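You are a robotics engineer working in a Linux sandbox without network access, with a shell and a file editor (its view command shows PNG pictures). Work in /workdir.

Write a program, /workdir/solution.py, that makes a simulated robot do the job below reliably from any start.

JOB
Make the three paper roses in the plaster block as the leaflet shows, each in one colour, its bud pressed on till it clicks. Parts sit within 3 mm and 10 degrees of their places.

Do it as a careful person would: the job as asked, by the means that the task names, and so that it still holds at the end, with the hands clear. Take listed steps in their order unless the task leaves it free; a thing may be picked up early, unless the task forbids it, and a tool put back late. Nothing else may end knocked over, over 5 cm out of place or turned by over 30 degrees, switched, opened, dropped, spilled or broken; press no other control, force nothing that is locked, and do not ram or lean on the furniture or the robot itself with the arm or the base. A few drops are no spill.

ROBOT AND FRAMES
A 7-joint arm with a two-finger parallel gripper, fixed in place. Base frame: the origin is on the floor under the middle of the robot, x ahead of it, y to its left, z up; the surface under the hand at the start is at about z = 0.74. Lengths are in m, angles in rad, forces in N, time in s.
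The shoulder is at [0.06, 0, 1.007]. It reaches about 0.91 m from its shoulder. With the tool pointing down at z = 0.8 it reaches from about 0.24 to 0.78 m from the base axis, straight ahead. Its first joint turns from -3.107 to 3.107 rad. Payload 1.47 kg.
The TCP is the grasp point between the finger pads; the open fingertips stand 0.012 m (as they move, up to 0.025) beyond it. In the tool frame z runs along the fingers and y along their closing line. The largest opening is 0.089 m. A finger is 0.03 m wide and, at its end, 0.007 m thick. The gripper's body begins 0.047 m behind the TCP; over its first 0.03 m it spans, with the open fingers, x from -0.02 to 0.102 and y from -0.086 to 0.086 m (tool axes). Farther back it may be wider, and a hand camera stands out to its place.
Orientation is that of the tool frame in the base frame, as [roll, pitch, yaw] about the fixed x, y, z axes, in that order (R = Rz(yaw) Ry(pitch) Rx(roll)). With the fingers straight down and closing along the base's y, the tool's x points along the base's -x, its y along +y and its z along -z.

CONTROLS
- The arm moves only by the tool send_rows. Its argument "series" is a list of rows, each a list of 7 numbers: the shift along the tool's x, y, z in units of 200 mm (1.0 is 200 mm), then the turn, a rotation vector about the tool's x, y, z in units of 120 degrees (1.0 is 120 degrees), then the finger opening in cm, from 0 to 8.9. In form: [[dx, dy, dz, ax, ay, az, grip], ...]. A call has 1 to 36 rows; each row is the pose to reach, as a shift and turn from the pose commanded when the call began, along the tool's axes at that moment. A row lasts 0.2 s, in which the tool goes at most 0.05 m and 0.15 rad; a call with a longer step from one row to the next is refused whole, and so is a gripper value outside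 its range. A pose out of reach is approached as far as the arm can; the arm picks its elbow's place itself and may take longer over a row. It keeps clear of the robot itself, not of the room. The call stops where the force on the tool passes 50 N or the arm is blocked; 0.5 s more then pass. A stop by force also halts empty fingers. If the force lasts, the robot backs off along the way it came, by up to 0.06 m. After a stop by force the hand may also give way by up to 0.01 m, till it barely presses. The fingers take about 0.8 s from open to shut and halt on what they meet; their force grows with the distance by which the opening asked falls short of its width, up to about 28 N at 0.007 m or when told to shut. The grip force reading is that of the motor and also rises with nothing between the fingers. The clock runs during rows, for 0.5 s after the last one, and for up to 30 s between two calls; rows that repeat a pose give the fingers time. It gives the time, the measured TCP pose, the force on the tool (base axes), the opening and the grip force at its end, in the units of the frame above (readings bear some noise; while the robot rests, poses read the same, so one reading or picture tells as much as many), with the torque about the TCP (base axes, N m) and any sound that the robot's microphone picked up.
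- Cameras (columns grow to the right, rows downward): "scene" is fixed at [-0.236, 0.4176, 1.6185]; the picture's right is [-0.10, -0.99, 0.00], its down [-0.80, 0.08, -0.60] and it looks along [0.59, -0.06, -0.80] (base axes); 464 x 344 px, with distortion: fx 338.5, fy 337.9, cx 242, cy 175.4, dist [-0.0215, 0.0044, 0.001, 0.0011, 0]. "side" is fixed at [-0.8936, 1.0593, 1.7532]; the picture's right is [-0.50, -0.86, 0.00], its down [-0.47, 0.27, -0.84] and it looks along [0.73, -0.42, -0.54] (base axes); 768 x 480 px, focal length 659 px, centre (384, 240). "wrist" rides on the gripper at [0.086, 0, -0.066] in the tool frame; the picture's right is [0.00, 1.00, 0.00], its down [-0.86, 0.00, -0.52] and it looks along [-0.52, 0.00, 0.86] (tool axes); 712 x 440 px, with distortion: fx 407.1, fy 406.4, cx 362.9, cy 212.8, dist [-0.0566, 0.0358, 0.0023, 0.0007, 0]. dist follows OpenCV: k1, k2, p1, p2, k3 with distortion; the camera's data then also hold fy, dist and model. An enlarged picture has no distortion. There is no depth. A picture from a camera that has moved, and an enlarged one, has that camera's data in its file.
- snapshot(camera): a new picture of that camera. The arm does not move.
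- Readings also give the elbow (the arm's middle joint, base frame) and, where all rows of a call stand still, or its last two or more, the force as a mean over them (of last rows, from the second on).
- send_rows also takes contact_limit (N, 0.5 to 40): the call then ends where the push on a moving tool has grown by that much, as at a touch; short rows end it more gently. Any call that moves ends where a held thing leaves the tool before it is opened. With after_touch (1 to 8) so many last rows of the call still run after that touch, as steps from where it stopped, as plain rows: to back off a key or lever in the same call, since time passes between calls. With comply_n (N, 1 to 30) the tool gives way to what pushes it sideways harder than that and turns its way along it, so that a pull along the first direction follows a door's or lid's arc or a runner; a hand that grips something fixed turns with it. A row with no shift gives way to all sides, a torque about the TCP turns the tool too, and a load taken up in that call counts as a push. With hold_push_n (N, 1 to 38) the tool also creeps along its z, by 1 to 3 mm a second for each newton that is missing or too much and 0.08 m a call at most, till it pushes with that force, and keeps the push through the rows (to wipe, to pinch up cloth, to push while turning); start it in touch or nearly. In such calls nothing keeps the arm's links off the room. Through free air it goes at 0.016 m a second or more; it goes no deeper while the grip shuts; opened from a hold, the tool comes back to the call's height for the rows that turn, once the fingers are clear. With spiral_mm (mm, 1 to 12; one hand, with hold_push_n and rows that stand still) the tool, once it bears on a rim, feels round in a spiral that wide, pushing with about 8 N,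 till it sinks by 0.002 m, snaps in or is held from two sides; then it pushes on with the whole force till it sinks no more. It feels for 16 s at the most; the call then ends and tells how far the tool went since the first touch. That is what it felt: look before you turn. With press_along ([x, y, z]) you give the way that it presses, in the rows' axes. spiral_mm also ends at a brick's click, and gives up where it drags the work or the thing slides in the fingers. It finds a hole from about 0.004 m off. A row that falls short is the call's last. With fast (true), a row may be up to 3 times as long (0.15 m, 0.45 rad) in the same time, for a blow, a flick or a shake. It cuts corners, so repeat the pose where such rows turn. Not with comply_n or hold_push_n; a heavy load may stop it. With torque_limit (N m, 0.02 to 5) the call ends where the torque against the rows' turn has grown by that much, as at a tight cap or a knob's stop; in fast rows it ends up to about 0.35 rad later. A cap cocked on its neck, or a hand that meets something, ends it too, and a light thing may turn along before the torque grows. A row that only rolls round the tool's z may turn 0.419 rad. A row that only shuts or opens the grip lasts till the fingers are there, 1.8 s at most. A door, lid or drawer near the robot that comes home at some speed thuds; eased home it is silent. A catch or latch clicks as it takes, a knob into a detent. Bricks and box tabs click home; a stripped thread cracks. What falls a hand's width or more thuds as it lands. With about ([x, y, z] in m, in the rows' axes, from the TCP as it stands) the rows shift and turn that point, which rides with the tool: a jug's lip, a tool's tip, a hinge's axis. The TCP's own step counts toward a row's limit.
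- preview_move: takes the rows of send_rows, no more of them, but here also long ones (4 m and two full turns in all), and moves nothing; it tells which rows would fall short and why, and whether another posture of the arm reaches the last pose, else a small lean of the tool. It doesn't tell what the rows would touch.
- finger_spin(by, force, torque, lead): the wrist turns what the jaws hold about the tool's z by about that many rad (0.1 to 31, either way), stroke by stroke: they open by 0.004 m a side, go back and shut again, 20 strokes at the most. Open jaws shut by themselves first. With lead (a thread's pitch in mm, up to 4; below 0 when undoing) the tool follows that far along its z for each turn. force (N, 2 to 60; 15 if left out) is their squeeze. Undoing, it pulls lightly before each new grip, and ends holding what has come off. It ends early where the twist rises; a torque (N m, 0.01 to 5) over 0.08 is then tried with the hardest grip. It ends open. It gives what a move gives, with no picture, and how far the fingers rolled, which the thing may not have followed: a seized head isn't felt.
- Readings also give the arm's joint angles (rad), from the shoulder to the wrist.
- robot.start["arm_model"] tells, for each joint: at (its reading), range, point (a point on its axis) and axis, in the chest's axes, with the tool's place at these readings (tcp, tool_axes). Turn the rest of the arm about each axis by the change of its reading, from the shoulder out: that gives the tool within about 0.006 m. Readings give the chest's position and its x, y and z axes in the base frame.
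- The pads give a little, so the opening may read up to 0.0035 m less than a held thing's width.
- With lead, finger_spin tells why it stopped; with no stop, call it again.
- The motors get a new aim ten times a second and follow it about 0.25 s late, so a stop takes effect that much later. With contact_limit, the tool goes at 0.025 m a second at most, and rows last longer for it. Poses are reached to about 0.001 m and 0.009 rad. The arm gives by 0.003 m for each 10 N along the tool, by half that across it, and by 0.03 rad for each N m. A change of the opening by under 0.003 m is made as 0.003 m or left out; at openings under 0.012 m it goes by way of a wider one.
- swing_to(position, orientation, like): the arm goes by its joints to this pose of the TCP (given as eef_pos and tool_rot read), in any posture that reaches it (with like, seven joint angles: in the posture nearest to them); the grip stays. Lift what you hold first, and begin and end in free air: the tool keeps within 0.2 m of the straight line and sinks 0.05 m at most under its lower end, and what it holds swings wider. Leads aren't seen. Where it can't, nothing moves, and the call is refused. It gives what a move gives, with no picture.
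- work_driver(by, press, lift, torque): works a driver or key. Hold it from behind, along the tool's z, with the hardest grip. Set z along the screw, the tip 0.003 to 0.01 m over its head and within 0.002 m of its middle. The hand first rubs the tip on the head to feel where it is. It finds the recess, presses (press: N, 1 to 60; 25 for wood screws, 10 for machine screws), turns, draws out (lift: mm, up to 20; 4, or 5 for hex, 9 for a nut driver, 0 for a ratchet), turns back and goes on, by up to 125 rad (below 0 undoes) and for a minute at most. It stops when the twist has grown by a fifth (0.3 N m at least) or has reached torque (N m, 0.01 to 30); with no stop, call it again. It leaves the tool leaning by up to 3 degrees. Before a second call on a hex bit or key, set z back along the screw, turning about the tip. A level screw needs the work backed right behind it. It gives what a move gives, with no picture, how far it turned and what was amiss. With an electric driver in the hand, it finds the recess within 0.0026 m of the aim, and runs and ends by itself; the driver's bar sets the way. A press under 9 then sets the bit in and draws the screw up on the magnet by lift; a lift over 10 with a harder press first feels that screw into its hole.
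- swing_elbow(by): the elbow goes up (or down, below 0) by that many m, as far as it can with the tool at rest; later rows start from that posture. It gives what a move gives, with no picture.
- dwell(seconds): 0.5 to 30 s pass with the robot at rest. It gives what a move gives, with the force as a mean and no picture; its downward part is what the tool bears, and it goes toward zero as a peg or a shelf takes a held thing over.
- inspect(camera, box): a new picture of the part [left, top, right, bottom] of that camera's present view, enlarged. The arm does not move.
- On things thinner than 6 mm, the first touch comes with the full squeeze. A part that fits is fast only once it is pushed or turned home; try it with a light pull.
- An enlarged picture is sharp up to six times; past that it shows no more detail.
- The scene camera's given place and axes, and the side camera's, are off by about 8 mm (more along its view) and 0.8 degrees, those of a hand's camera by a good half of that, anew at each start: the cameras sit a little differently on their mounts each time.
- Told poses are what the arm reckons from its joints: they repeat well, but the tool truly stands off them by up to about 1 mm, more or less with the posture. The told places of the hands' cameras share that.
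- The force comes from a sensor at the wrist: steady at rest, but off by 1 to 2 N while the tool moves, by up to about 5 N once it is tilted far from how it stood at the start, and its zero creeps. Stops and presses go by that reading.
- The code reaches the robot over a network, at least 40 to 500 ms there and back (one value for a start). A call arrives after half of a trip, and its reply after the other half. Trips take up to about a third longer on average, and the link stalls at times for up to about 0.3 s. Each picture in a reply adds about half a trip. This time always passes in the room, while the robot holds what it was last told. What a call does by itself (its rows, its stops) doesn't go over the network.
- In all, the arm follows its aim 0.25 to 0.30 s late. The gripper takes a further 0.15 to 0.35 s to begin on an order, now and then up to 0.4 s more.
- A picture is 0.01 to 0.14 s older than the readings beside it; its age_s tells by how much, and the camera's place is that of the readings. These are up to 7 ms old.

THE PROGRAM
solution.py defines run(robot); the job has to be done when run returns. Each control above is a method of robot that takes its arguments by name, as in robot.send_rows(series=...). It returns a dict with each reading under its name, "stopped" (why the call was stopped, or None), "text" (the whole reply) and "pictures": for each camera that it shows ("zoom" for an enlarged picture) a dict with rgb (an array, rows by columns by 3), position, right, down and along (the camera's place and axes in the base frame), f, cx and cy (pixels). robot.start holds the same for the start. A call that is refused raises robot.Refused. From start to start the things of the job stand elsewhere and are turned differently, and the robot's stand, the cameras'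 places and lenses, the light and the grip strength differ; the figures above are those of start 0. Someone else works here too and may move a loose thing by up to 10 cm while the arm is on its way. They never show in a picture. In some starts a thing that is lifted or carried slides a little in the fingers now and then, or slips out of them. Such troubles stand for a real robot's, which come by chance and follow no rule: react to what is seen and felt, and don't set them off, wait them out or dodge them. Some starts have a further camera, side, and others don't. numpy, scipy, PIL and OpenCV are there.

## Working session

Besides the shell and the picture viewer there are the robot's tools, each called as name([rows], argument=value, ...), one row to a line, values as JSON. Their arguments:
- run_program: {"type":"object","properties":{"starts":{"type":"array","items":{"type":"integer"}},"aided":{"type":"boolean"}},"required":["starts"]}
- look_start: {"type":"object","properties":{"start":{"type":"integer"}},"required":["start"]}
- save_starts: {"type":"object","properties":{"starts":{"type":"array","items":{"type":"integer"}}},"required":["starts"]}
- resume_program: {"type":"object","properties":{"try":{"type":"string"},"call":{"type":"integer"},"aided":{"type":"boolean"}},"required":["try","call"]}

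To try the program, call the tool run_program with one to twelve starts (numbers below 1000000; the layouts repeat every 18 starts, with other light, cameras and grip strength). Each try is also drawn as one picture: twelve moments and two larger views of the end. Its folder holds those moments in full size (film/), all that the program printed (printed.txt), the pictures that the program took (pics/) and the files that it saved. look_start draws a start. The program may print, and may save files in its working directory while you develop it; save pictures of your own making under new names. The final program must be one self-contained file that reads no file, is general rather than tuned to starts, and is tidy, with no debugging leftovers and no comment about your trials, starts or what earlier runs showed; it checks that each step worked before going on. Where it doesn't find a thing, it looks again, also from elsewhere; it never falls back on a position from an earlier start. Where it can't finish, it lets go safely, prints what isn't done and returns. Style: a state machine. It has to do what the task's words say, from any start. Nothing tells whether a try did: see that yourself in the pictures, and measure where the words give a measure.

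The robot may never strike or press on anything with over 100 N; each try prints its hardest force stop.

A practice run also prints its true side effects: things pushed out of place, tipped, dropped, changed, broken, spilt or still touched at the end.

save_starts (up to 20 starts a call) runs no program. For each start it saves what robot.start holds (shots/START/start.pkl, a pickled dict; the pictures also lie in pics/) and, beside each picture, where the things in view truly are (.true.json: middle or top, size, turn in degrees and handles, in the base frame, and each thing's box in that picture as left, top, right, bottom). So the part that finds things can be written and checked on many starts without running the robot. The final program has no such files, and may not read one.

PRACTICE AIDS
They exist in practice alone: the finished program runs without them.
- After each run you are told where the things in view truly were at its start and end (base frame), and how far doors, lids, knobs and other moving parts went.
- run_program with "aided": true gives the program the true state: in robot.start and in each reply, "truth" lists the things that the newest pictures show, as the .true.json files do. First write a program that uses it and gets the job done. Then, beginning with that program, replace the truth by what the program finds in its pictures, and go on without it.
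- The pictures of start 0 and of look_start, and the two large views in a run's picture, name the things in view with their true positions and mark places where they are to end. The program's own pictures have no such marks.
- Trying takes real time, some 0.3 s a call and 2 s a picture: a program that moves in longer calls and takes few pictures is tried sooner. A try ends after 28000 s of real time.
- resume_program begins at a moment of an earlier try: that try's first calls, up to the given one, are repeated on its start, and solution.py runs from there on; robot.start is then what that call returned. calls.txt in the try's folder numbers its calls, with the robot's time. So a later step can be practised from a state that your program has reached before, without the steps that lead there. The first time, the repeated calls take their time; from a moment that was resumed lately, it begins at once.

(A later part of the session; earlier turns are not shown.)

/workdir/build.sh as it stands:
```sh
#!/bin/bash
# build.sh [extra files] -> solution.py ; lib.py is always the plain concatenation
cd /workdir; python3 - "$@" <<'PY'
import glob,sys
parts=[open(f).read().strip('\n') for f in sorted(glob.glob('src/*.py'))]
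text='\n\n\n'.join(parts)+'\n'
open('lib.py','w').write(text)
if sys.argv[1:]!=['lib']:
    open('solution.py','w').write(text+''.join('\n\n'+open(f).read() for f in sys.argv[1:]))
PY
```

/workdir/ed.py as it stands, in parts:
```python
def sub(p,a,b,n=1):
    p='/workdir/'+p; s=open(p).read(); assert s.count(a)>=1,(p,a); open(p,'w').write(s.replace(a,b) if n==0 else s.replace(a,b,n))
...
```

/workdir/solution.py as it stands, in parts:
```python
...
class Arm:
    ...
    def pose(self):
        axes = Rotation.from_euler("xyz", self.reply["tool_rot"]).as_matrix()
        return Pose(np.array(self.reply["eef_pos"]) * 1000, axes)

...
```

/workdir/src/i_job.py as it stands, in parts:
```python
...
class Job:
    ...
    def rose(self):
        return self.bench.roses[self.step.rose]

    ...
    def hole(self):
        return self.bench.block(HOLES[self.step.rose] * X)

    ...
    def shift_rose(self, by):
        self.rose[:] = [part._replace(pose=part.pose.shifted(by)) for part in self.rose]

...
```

View /workdir/v/a.png

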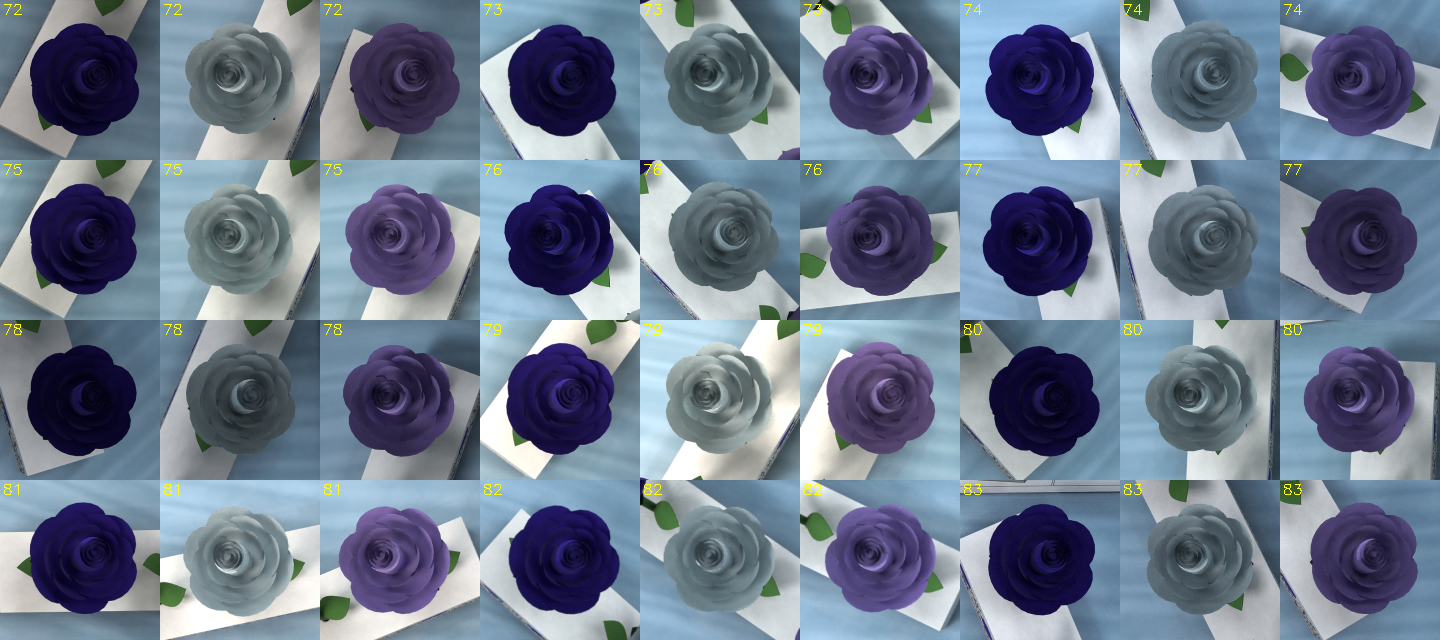

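```bash
cd /workdir; cat src/a_eye.py src/c_parts.py src/d_fit.py; sed -n '/def review/,/def twist/p' src/i_job.py
```

```text
# ---------------------------------------------------------------- the hand camera

CAMERA = Pose([86.3, 0, -65.9], np.column_stack([Y, unit([-0.856, 0, -0.517]), unit([-0.517, 0, 0.856])]))
NADIR = np.arctan2(0.517, 0.856)
HIDDEN, DARK, MAT, WOOD, GREEN, RED, CREAM, PINK, PLASTER = range(9)
COLOURS = GREEN, RED, CREAM, PINK


def chroma(rgb):
    """Warmth (red over blue) and tint (magenta over green) of each pixel, and its red level."""
    smooth = cv2.GaussianBlur(rgb.astype(np.float32), (0, 0), 1.0)
    r, g, b = np.moveaxis(np.log(smooth + 8), -1, 0)
    return r - b, (r + b) / 2 - g, smooth[..., 0]


def glare(rgb):
    """Which pixels are too bright to show a colour."""
    return cv2.inRange(cv2.GaussianBlur(rgb, (0, 0), 1.0), (232, 232, 232), (255, 255, 255)) > 0


class Palette:
    """Names colours. The cutting mats, on which the green parts stand, give the white balance."""

    def __init__(self, views):
        samples = []
        for view in views:
            warmth, tint, level = chroma(view.rgb)
            green = cv2.morphologyEx(np.uint8((tint < -0.28) & (level > 15)), cv2.MORPH_OPEN, np.ones((5, 5)))
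            gap = cv2.distanceTransform(1 - green, cv2.DIST_L2, 3)
            near = (gap > 6) & (gap < 25) & (level > 50) & (abs(tint) < 0.2)
            samples.append(np.column_stack([warmth[near], tint[near]]))
        samples = np.concatenate(samples)
        self.mat = np.zeros(2)
        if len(samples) > 200:
            coolest = np.percentile(samples[:, 0], 20)
            self.mat = np.median(samples[abs(samples[:, 0] - coolest) < 0.04], axis=0)

    def classify(self, rgb):
        """Class of each pixel. CREAM takes in white plaster and paper as well."""
        warmth, tint, level = chroma(rgb)
        warmth, tint = warmth - self.mat[0], tint - self.mat[1]
        wood = warmth + tint > np.interp(level, [110, 160, 215, 245], [0.35, 0.32, 0.28, 0.25])
        pale = warmth > np.interp(level, [60, 110, 150, 210, 230], [0.22, 0.10, 0.06, 0.05, -1])
        red = (tint > 0.42) & (warmth + tint > 1.15)
        pink = tint > np.interp(level, [25, 32, 55, 65], [1, 0.28, 0.25, 0.17])
        return np.select([glare(rgb), tint < -0.2, red, pink, level < 45, wood, pale & (tint < 0.09)],
                         [CREAM, GREEN, RED, PINK, DARK, WOOD, CREAM], MAT)

    def is_white(self, rgb):
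        """Which pixels are whiter than the cream paper."""
        warmth, tint, _ = chroma(rgb)
        return (warmth - self.mat[0] < 0.17) & (tint - self.mat[1] > -0.2) | glare(rgb)


class View:
    """An undistorted picture of the hand camera with the tool pose that it was taken from."""

    def __init__(self, eye, picture, tcp, screens):
        self.eye, self.screens, self.masks = eye, screens, {}
        self.f = picture["f"]
        self.centre = np.array([picture["cx"], picture["cy"]], float)
        self.rgb = picture["rgb"]
        self.size = np.array(self.rgb.shape[1::-1])
        if "dist" in picture:
            lens = np.array([[self.f, 0, picture["cx"]], [0, picture["fy"], picture["cy"]], [0, 0, 1]])
            ideal = lens.copy()
            ideal[1, 1] = self.f
            maps = cv2.initUndistortRectifyMap(lens, np.array(picture["dist"], float), None, ideal,
                                               tuple(self.size), cv2.CV_32FC1)
            self.rgb = cv2.remap(self.rgb, *maps, cv2.INTER_CUBIC, borderMode=cv2.BORDER_REPLICATE)
        axes = np.column_stack([picture["right"], picture["down"], picture["along"]])
        self.tool = Pose(tcp, Rotation.from_matrix(axes @ CAMERA.R.T).as_matrix())

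    @property
    def camera(self):
        return self.tool * self.eye.mount

    def project(self, points, camera=None):
        d = (camera or self.camera).local(points)
        return self.centre + self.f * d[..., :2] / np.maximum(d[..., 2:], 1.0)

    def rays(self, pixels):
        d = (np.asarray(pixels, float) - self.centre) / self.f
        return unit(np.concatenate([d, np.ones_like(d[..., :1])], -1) @ self.camera.R.T)

    def on_plane(self, pixels, height):
        rays, eye = self.rays(pixels), self.camera.p
        return eye + rays * (height - eye[2]) / np.minimum(rays[..., 2:], -1e-3)

    def scale(self, point):
        """Pixels per mm at this point."""
        return self.f / max(self.camera.local(point)[2], 1.0)

    def contains(self, pixels, margin=0):
        return np.all((pixels >= margin) & (pixels <= self.size - 1 - margin), axis=-1)

    def sample(self, image, pixels, outside=0):
        """Nearest values of an image of this view."""
        index = np.clip(np.rint(pixels), 0, self.size - 1).astype(int)
        return np.where(self.contains(pixels), image[index[..., 1], index[..., 0]], outside)

    @cached_property
    def smooth(self):
        return cv2.GaussianBlur(self.rgb.astype(np.float32), (0, 0), 0.9)

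    @cached_property
    def grain(self):
        """The usual change of colour over two pixels where there is no edge."""
        return np.median(np.linalg.norm(self.smooth[::3, 2::3] - self.smooth[::3, :-2:3], axis=2))

    def outline_mask(self, bodies):
        """Mask of convex bodies, each given by points."""
        mask = np.zeros(self.rgb.shape[:2], np.uint8)
        for body in bodies:
            cv2.fillConvexPoly(mask, cv2.convexHull(np.int32(np.clip(self.project(body), -1e4, 1e4))), 1)
        return mask > 0

    @cached_property
    def covered(self):
        """Mask of the pixels that the hand and its load hide."""
        return self.outline_mask(self.tool(body) for body in self.screens)

    @cached_property
    def classes(self):
        return np.where(self.covered, HIDDEN, self.eye.palette.classify(self.rgb)).astype(np.uint8)

    def forget(self):
        """Drops the masks, which depend on the camera's mount."""
        self.masks = {}
        for name in ("covered", "classes"):
            vars(self).pop(name, None)

    def behind(self, bodies):
        """This view, for things that lie behind these convex bodies."""
        self.screens += [self.tool.local(body) for body in bodies]
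        self.forget()
        return self

    def near(self, colour):
        """Mask of the pixels of a colour and their neighbours."""
        if colour not in self.masks:
            mask = cv2.morphologyEx(np.uint8(self.classes == colour), cv2.MORPH_OPEN, np.ones((3, 3)))
            self.masks[colour] = cv2.dilate(mask, np.ones((9, 9))) > 0
        return self.masks[colour]

    def evidence(self, colour):
        """Maps of where a colour is and of how near its edges are, from 0 to 1; a half where nothing is seen."""
        if (colour, "evidence") not in self.masks:
            shades = np.uint8(100 * np.log(self.smooth / 25 + 1))
            edges = (cv2.Canny(shades, 15, 30, L2gradient=True) > 0) & self.near(colour)
            gap = cv2.distanceTransform(np.uint8(~edges), cv2.DIST_L2, 3) * 250 / self.f
            self.masks[colour, "evidence"] = np.where(self.classes == HIDDEN, 0.5,
                                                      [self.classes == colour, np.exp(-gap ** 2 / 6)])
        return self.masks[colour, "evidence"]


class Eye:
    """Takes pictures with the hand camera and holds its calibration."""

    def __init__(self, arm):
        self.arm = arm
        self.mount = CAMERA
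        self.palette = None
        self.lens = arm.robot.start["pictures"].get("wrist") or self._snapshot()
        self.size = np.array(self.lens["rgb"].shape[1::-1])

    def _snapshot(self):
        return self.arm.robot.snapshot(camera="wrist")["pictures"]["wrist"]

    def _screens(self, load):
        """Convex bodies in the tool frame that block the view: the fingers and what they carry."""
        bodies = list(corners(finger_boxes(self.arm.opening + 1) + [-1, 1]))
        return bodies if load is None else bodies + [load]

    def _pixels(self, points):
        d = self.mount.local(points)
        return [self.lens["cx"], self.lens["cy"]] + self.lens["f"] * d[..., :2] / np.maximum(d[..., 2:], 10)

    def wide(self):
        return View(self, self._snapshot(), self.arm.pose.p, self._screens(None))

    def close(self, centre, radius, load=None):
        """Enlarged picture of a ball round a point."""
        point = self.arm.pose.local(centre)
        half = np.clip(self.lens["f"] * radius / max(self.mount.local(point)[2], 40), 36, self.size[1] / 2 - 1)
        half = np.array([max(half, 59), half])
        middle = np.clip(self._pixels(point), half, self.size - half)
        reply = self.arm.robot.inspect(camera="wrist", box=[int(v) for v in np.r_[middle - half, middle + half]])
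        return View(self, reply["pictures"]["zoom"], self.arm.pose.p, self._screens(load))

    def sees(self, tool, centre, radius, load=None):
        """Whether a ball would be in free view from a tool pose."""
        point = tool.local(centre)
        pixel, margin = self._pixels(point), self.lens["f"] * radius / max(self.mount.local(point)[2], 10)
        hulls = [cv2.convexHull(np.float32(self._pixels(body))) for body in self._screens(load)]
        return (np.all((pixel > margin + 10) & (pixel < self.size - margin - 10))
                and all(cv2.pointPolygonTest(hull, pixel.tolist(), True) < -margin for hull in hulls))

    def facing(self, point, axes, distance, offset=(0.0, 0.0)):
        """Tool pose from which the point is seen at this depth, offset (mm) right and down."""
        return Pose(point - axes @ self.mount([*offset, distance]), axes)
CALYX = Bowl("calyx", [(5.5, 0), (10, 0.7), (14.6, 2), (19.5, 4.1), (23.7, 7.5), (26.6, 10)],
             [(-28.3, 14.6, 2), (-22.3, 17.2, 3), (-16.8, 19.5, 4.1), (-11.3, 21.8, 5.6), (-5.3, 24, 7.5),
              (0.7, 26.4, 9.8), (6.7, 24, 7.5), (12.7, 21.8, 5.6), (18.2, 19.5, 4.1), (23.7, 17.2, 3),
              (29.7, 14.6, 2)])
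LARGE = Bowl("large ring", [(5.5, 0), (12, 1.5), (17.6, 4), (21.3, 7.2), (25.5, 12), (28.7, 18)],
             [(-36.6, 23.7, 10.7), (-30.6, 25.7, 13.6), (-23.6, 27, 15.8), (-16.6, 27.9, 17.1), (-6.6, 28.5, 17.9),
              (3.4, 28.7, 18), (13.4, 28.5, 17.3), (23.4, 27.7, 15.5), (30.4, 26.6, 13.3), (34, 25.8, 11.8)])
MEDIUM = Bowl("medium ring", [(5.5, 0), (10.3, 1.8), (14.9, 5), (17.8, 9), (19.8, 14.5), (22.2, 20)],
              [(-35, 19, 13.9), (-29, 20, 16.3), (-23, 20.9, 18.1), (-16, 21.5, 19.2), (-7, 22, 20), (2, 22.2, 20),
               (11, 22.2, 19.7), (20, 21.9, 18.6), (27, 21.3, 17.1), (33, 20.6, 15.1)])
SMALL = Bowl("small ring", [(5.5, 0), (7.8, 2), (10.9, 5.5), (12.8, 10), (13.9, 15), (15.2, 20.4)],
             [(-36, 12.9, 15), (-30, 13.5, 17.3), (-23, 14.1, 18.8), (-17, 14.6, 19.8), (-7, 15, 20.4), (3, 15.2, 20.4),
              (13, 15.25, 20), (23, 14.9, 18.7), (29, 14.4, 17.1), (33, 14.2, 15.8)])
BUD = Roll("bud", [(5.42, 0), (7.72, 7), (7.72, 20)], 1.56,
           [25.6, 26.3, 26.1, 24.8, 24.9, 25.8, 26.5, 26.3, 25.3, 24.9, 26.2, 27, 26.8, 26, 25.9])
LEAF = [0, 5.2, 8.4, 9.7, 8.9, 6.7, 3.6, 0]
STEM = Shape("stem", [(2, 0), (3, 2.5), (3, 97.5), (6.5, 105.5), (6.5, 108), (2, 108.1), (2, 135.5), (0.9, 139)],
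             [circle(6.5, 108), circle(2, 0, count=12), circle(0.9, 139, count=8)],
             [leaf((0.5, 0, 45.8), (29.9, 0, 63.9), (-0.23, 1, 0.39), LEAF),
              leaf((-0.5, 0, 55.8), (-29.9, 0, 73.9), (0.23, -1, 0.39), LEAF)])
SPIKE = Shape("spike", [(2, 112), (2, 135.5), (0.9, 139)], [circle(0.9, 139, count=8)])
COLLAR = 108.0
HOLES = np.array([-80.0, 0.0, 80.0])
BLOCK_SIZE = np.array([236.0, 58.0, 50.0])
BLOCK = Slab("block", rectangle((-118, 118), (-29, 29), 5), [circle(3.5, 0, x, 16) for x in HOLES])
LEAFLET_SLOPE = 60 * DEG
LEAFLET = Slab("leaflet", rectangle((-210, 210), (0, 335), 10))
MAT_THICKNESS = 6.0
# ---------------------------------------------------------------- fitting shapes to pictures

Fit = namedtuple("Fit", "pose support detail count")
Prior = namedtuple("Prior", "pose axes spread")
COARSE, FINE = (6, 5, 4, 3, 2), (2, 1.5, 1, 0.8, 0.6)
CLOSE, WIDE = (3, 2.5, *FINE), (4, 3, 2.5, *FINE)


def find_edges(view, points, normals, reach, colour):
    """How far along each normal (mm) the picture shows an edge, how clearly, and where it can be seen."""
    if not len(points):
        return np.zeros(0), np.zeros(0), np.zeros(0, bool)
    pixels = view.project(points)
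    across = view.project(points + normals) - pixels
    scale = np.maximum(np.linalg.norm(across, axis=1), 1e-3)
    across = across / scale[:, None]
    step = max(1.0, reach * np.median(scale) / 8)
    count = max(2, int(np.ceil(reach * np.median(scale) / step))) + 2
    ticks = step * np.arange(-count, count + 1)
    line = pixels[:, None] + ticks[:, None] * across[:, None]
    aside = 1.5 * step * (across[:, ::-1] * [1, -1])[:, None]
    values = sum(cv2.remap(view.smooth, np.float32(line + k * aside), None, cv2.INTER_LINEAR,
                           borderMode=cv2.BORDER_REPLICATE) for k in (-1, 0, 1)) / 3
    change = values[:, 2:] - values[:, :-2]
    slope = np.linalg.norm(change, axis=2)
    before, here, after = slope[:, :-2], slope[:, 1:-1], slope[:, 2:]
    contrast = np.linalg.norm(change[:, 1:-1] / (values[:, 2:-2] + 25), axis=2)
    clarity = (here >= before) & (here >= after) & (contrast > 0.015) & (here > 2.5 * view.grain)
    clarity = clarity * contrast / (contrast + 0.05)
    if colour is not None:
        clarity = clarity * np.where(view.sample(view.near(colour), line[:, 2:-2]), 1, 0.2)
    clarity = clarity * ~view.sample(view.covered, line[:, 2:-2], True)
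    pick = np.arange(len(points)), np.argmax(clarity * np.exp(-0.5 * (ticks[2:-2] / ticks[-3]) ** 2), axis=1)
    bend = np.minimum(before - 2 * here + after, -1e-6)[pick]
    offset = ticks[2:-2][pick[1]] + step * np.clip(0.5 * (before - after)[pick] / bend, -0.5, 0.5)
    return offset / scale, clarity[pick], ~view.sample(view.covered, pixels, True)


def fit(shape, colour, views, pose, reaches=FINE, prior=None, squeezed=False, screens=()):
    """Moves a shape till its edges lie on those of the pictures.

    Each view's camera may be a little off its told place. A squeezed part may be narrower along the
    fingers' closing line. Screens are other parts that may hide it. The result tells
    which share of all edges and of the details was found in place.
    """
    colour = None if shape is STEM else colour
    prior = prior or Prior(pose, np.eye(3), [15, 15, 15, 0.5, 0.5, 0.5])
    closing, extras = views[0].tool.R[:, 1], np.zeros(1 + 3 * len(views))
    pull = np.eye(6 + len(extras))
    pull[:3, :3] = pull[3:6, 3:6] = prior.axes.T
    pull /= np.r_[prior.spread, 0.04 if squeezed else 1e-6, [0.3 if len(views) > 1 else 1e-6] * 3 * len(views)][:, None]
    for reach in reaches:
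        centre, data = pose(shape.middle), []
        for k, view in enumerate(views):
            eye = view.camera.p
            points, normals, weights, detail = shape.edges(pose.local(eye))
            points, normals = pose(points), normals @ pose.R.T
            arms = points - centre
            points += extras[0] * np.outer(arms @ closing, closing) + extras[1 + 3 * k:4 + 3 * k]
            offsets, clarity, seen = find_edges(view, points, normals, reach, colour)
            for screen in screens:
                seen &= ~screen.shape.hides(screen.pose.local(points), screen.pose.local(eye))
            data.append(np.column_stack([offsets, clarity, weights, detail, normals, np.cross(arms, normals),
                                         (arms @ closing) * (normals @ closing),
                                         np.kron(np.eye(len(views))[k], normals)])[seen])
        data = np.concatenate(data)
        (offsets, clarity, weights, detail), J = data[:, :4].T, data[:, 4:]
        away = np.r_[centre - prior.pose(shape.middle), turn_vector(pose.R @ prior.pose.R.T), extras]
        step = 0 * away
        for tolerance in reach * np.array([0.6, 0.4, 0.3]):
            trust = weights * clarity / (1 + ((offsets - J @ step) / tolerance) ** 2) / (0.1 + 0.4 * reach) ** 2
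            step = np.linalg.solve(J.T * trust @ J + pull.T @ pull, J.T * trust @ offsets - pull.T @ pull @ away)
        R = turn(step[3:6]) @ pose.R
        pose, extras = Pose(centre + step[:3] - R @ shape.middle, R), extras + step[6:]
    tolerance = max(0.15, 0.55 / views[0].scale(centre)) + 0.2 * reach
    hits = weights * np.minimum(2.5 * clarity, 1) * np.exp(-0.5 * ((offsets - J @ step) / tolerance) ** 2)
    return Fit(pose, hits.sum() / (weights.sum() + 3), hits @ detail / (detail.sum() + 3), len(hits))


def colour_share(shape, colour, views, pose):
    """The share of a part's outline area that shows its colour, in the view where it is least."""
    points = pose(shape.middle + 0.8 * (shape.skin - shape.middle))
    classes = [view.sample(view.classes, view.project(points)) for view in views]
    return min(np.sum(c == colour) / (np.sum(c != HIDDEN) + 3) for c in classes)


def merit(result):
    return result.support + 0.3 * result.detail


def seek(shape, colour, views, pose, spread, screens=()):
    """Best fit of a part that keeps about its attitude, from places up to 6 mm round a pose."""
    asides = [*3 * compass(7), *6 * compass(13)]
    fits = []
    for aside, reaches in [(0 * Z, FINE), (0 * Z, WIDE)] + [(aside, FINE) for aside in asides]:
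        start = pose.shifted(aside)
        fits.append(fit(shape, colour, views, start, reaches, Prior(start, np.eye(3), spread), screens=screens))
        if fits[-1].support > 0.8:
            break
    return max(fits, key=merit)


def likeness(shape, colour, views, R, middles):
    """For each place of a part's middle, how well the views show its colour within and edges along its outline."""
    def mean(image, points):
        return view.sample(image, view.project(middles[:, None] + (points - shape.middle) @ R.T), 0.5).mean(axis=1)

    score = 0
    for view in views:
        points = shape.edges(shape.middle + (view.camera.p - middles.mean(axis=0)) @ R)[0][::3]
        area, edges = view.evidence(colour)
        score += mean(edges, points) + mean(area, 0.85 * points[::2] + 0.15 * shape.middle)
    return score


def recognise(shape, colour, views, middles):
    """Best fit of a loose ring or bud that has its middle among these points; the likely attitudes come first."""
    pixels = [view.project(middles) for view in views]
    shown = np.array([view.sample(view.near(colour), at) for view, at in zip(views, pixels)])
    hidden = np.array([view.sample(view.classes, at) == HIDDEN for view, at in zip(views, pixels)])
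    middles = middles[np.all(shown | hidden, axis=0) & np.any(shown, axis=0)]
    if isinstance(shape, Bowl):
        groups = [(0, 1), (20, 6), (180, 1)], [(40, 12), (60, 14), (80, 16), (100, 16), (120, 14), (140, 12), (160, 6)]
        turns, spins = (0, 20, 40), (0, 20, -20)
    else:
        groups = [(90, 18)], [(0, 1), (30, 8), (60, 14), (120, 14), (150, 8), (180, 1)]
        turns, spins = (0,), range(0, 360, 20)
    fits = [Fit(Pose(0 * Z), 0, 0, 0)]
    for group in groups if len(middles) else ():
        starts = []
        for R in (turn(side * tilt * DEG) @ turn(Z * spin * DEG)
                  for tilt, count in group for side in compass(count) for spin in turns):
            score = likeness(shape, colour, views, R, middles)
            starts.append((score.max(), Pose(middles[score.argmax()] - R @ shape.middle, R)))
        rough = [fit(shape, colour, views, start, COARSE[1:]) for _, start in sorted(starts, key=lambda s: -s[0])[:60]]
        fits += [fit(shape, colour, views, r.pose * Pose(0 * Z, turn(Z * spin * DEG)), CLOSE)
                 for r in sorted(rough, key=merit)[-5:] for spin in spins]
        if max(fits, key=merit).support > 0.75:
            break
    return max(fits, key=merit)


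def recognise_stem(views, attitudes, middles, spread):
    """Best fit of a stem, begun from the attitudes and places in which most of its shaft and leaves show green."""
    marks = [0.85 * outline[::2] + 0.15 * outline.mean(axis=0) for outline in STEM.details]
    marks = np.concatenate([*marks, circle(5, COLLAR, count=12)[0], np.outer(np.arange(3, COLLAR, 4), Z)])
    starts, fits = [], []
    for R in attitudes:
        points = middles[:, None] + (marks - COLLAR / 2 * Z) @ R.T
        green = sum(view.sample(view.classes, view.project(points)) == GREEN for view in views).sum(axis=1)
        starts.append((green.max(), Pose(middles[green.argmax()] - COLLAR / 2 * R[:, 2], R)))
    for _, start in sorted(starts, key=lambda entry: -entry[0])[:24]:
        fits += [fit(STEM, None, views, start, reaches, Prior(start, np.eye(3), spread))
                 for reaches in (WIDE, COARSE + FINE)]
        if len(fits) > 6 and max(fits, key=merit).detail > 0.75:
            break
    return max(fits, key=merit)


def recognise_standing(views, foot):
    """Best fit of a stem that stands about upright near a point."""
    return recognise_stem(views, [turn(Z * spin * DEG) for spin in range(0, 360, 10)],
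                          foot + COLLAR / 2 * Z + lattice(2, (-12, 12), (-12, 12), (0, 0)), [4, 4, 2, 0.02, 0.02, 0.5])


def recognise_lying(views, middle, side):
    """Best fit of a stem whose green length runs past a point along a heading, on the table or propped up."""
    fits = []
    for sides, slopes, heights in (((0,), (-10, 0, 10), (-6, 3)), ((-6, 0, 6), range(-40, 41, 10), (0, 45))):
        attitudes = [turn(Z * (side + (end + aside) * DEG)) @ turn(Y * (90 + slope) * DEG) @ turn(Z * spin * DEG)
                     for end, aside, slope, spin in itertools.product((0, 180), sides, slopes, range(0, 360, 30))]
        middles = middle + lattice(4.5, (-9, 9), (-9, 9), heights) @ turn(Z * side).T
        fits.append(recognise_stem(views, attitudes, middles, [15, 15, 15, 0.5, 0.5, 0.5]))
        if fits[-1].support > 0.7:
            break
    return max(fits, key=merit)


def recognise_held(shape, view, pose, opening):
    """Best fit of a part in the fingers. Unless it is plainly as before, it is sought slid and swivelled."""
    def attempt(start, reaches):
        prior = Prior(start, view.tool.R, [2, 0.7, 1.5, 0.03 if shape is STEM else 0.1, 0.08, 0.06])
        return fit(shape, None, [view], start, reaches, prior, isinstance(shape, Bowl))

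    def likelihood(result):
        return merit(result) - 0.15 * np.linalg.norm(result.pose.axis - pose.axis)

    best = attempt(pose, WIDE)
    if best.support > 0.76:
        return best
    pads = view.tool * Pose((finger_reach(opening) - 6) * Z)
    swivel = 5 / np.linalg.norm(pose(shape.skin) - pads.p, axis=1).max()
    rolls = (-1, 0, 1) if isinstance(shape, Bowl) else (0,)
    starts = [pads * Pose([x, 0, z], turn(swivel * np.array([roll, pitch, 0]))) * pads.inverse() * pose
              for x, z, roll, pitch in itertools.product((-6, 0, 6), (-5, 0, 5), rolls, range(-4, 5))]
    rough = sorted((attempt(start, COARSE[1:]) for start in starts), key=likelihood)[-4:] + [best]
    spins = {BUD: range(-60, 61, 15), STEM: (-15, 0, 15)}.get(shape, (-8, 0, 8))
    fits = [attempt(r.pose * Pose(0 * Z, turn(Z * spin * DEG)), CLOSE) for r in rough for spin in spins]
    return max(fits + [best], key=likelihood)
    def review(self):
        """Measures how a finished rose stands in its hole."""
        shape, colour, pose = self.rose[2]
        views = self.pilot.look_at(pose(shape.middle), 42)
        found = views and seek(shape, colour, views, pose, [3, 3, 1, 0.02, 0.02, 0.05], self.rose[3:])
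        if not found or found.support < 0.4:
            raise Setback("the rose is not as it was left")
        self.shift_rose(1.25 * (found.pose(shape.height * Z) - self.hole()) * [1, 1, 0]
                        - (self.rose[-1].pose.p - self.hole()) * [1, 1, 0])
        if np.linalg.norm((self.rose[-1].pose.p - self.hole())[:2]) < 2 + 0.02 * self.nudges:
            return self.advance
        self.trouble = "a rose does not stay upright"
        return self.straighten if self.nudges < NUDGES else self.give_up

    def straighten(self):
        """Brings a leaning rose upright by nearly shutting the fingers round its bud, allowing for the last miss.

        This may shake the other roses, so they are checked again afterwards.
        """
        arm, bud = self.arm, self.rose[-1].pose
        by, beyond = (self.hole() - bud.p) * [1, 1, 0], 0 * Z
        for last in self.tried[-1:]:
            change = 0.8 / (1 + len(self.tried)) * (by @ last.R[:, 1]) * last.R[:, 1]
            beyond = (last.p - self.hole() + change) * [1, 1, 0]
            beyond = unit(beyond) * min(np.linalg.norm(beyond), 3)
        self.nudges += 1
        self.steps += [step for step in STEPS if not step.shape and step not in self.steps]
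        arm.set_grip(36)
        top = self.go_over(bud(BUD.height * Z) + by + beyond, np.arctan2(by[0], -by[1]))
        self.tried.append(top)
        if not arm.feel(top.shifted(-7.5 * Z), 1.5, 3):
            raise Setback("the fingers met something beside the bud")
        arm.set_grip(16.2)
        arm.set_grip(30)
        self.pilot.slide(top.shifted(40 * Z), 12)
        self.shift_rose(by)
        return self.review

    def twist(self):
```

```bash
cd /workdir && ./build.sh && python3 -m pyflakes solution.py 2>&1 | head; awk 'length>120' solution.py | wc -l; grep -n "#" solution.py | grep -v "# -----" ; grep -n -i "open(\|print(\|pickle\|truth\|debug\|trial\|start [0-9]" solution.py; wc solution.py
```

```text
python3.13: No module named pyflakes
0
168:        self.low[5] = -1.05  # bent further this way, the hand comes too near the forearm
2037:        print("The three roses are made.")
2048:        print(f"Stopped because {self.trouble}. Not done: {', '.join(left)}.")
  2266  13809 113548 solution.py
```

```bash
cd /workdir && python3 - <<'E'
from ed import *
p='src/i_job.py'
sub(p,'''"""Measures how a finished rose stands in its hole."""''','''"""Measures how a finished rose stands in its hole; the bud leans out a quarter more than the large ring."""''')
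sub(p,'''        self.shift_rose(1.25 * (found.pose(shape.height * Z) - self.hole()) * [1, 1, 0]
                        - (self.rose[-1].pose.p - self.hole()) * [1, 1, 0])
        if np.linalg.norm((self.rose[-1].pose.p - self.hole())[:2]) < 2 + 0.02 * self.nudges:
''','''        offset = 1.25 * (found.pose(shape.height * Z) - self.hole()) * [1, 1, 0]
        self.shift_rose((self.hole() + offset - self.rose[-1].pose.p) * [1, 1, 0])
        if np.linalg.norm(offset) < 2 + 0.02 * self.nudges:
''')
E
./build.sh && python3 -c "import solution; print(solution.run)" && awk 'length>120' solution.py | wc -l && cp solution.py /tmp/final_052.py && rm -rf /tmp/src_052 && cp -r src /tmp/src_052 && md5sum solution.py
```

```text
<function run at 0x7f8f65a74e00>
0
d6524f7e9d24a8690f807b7cd092d16c  solution.py
```

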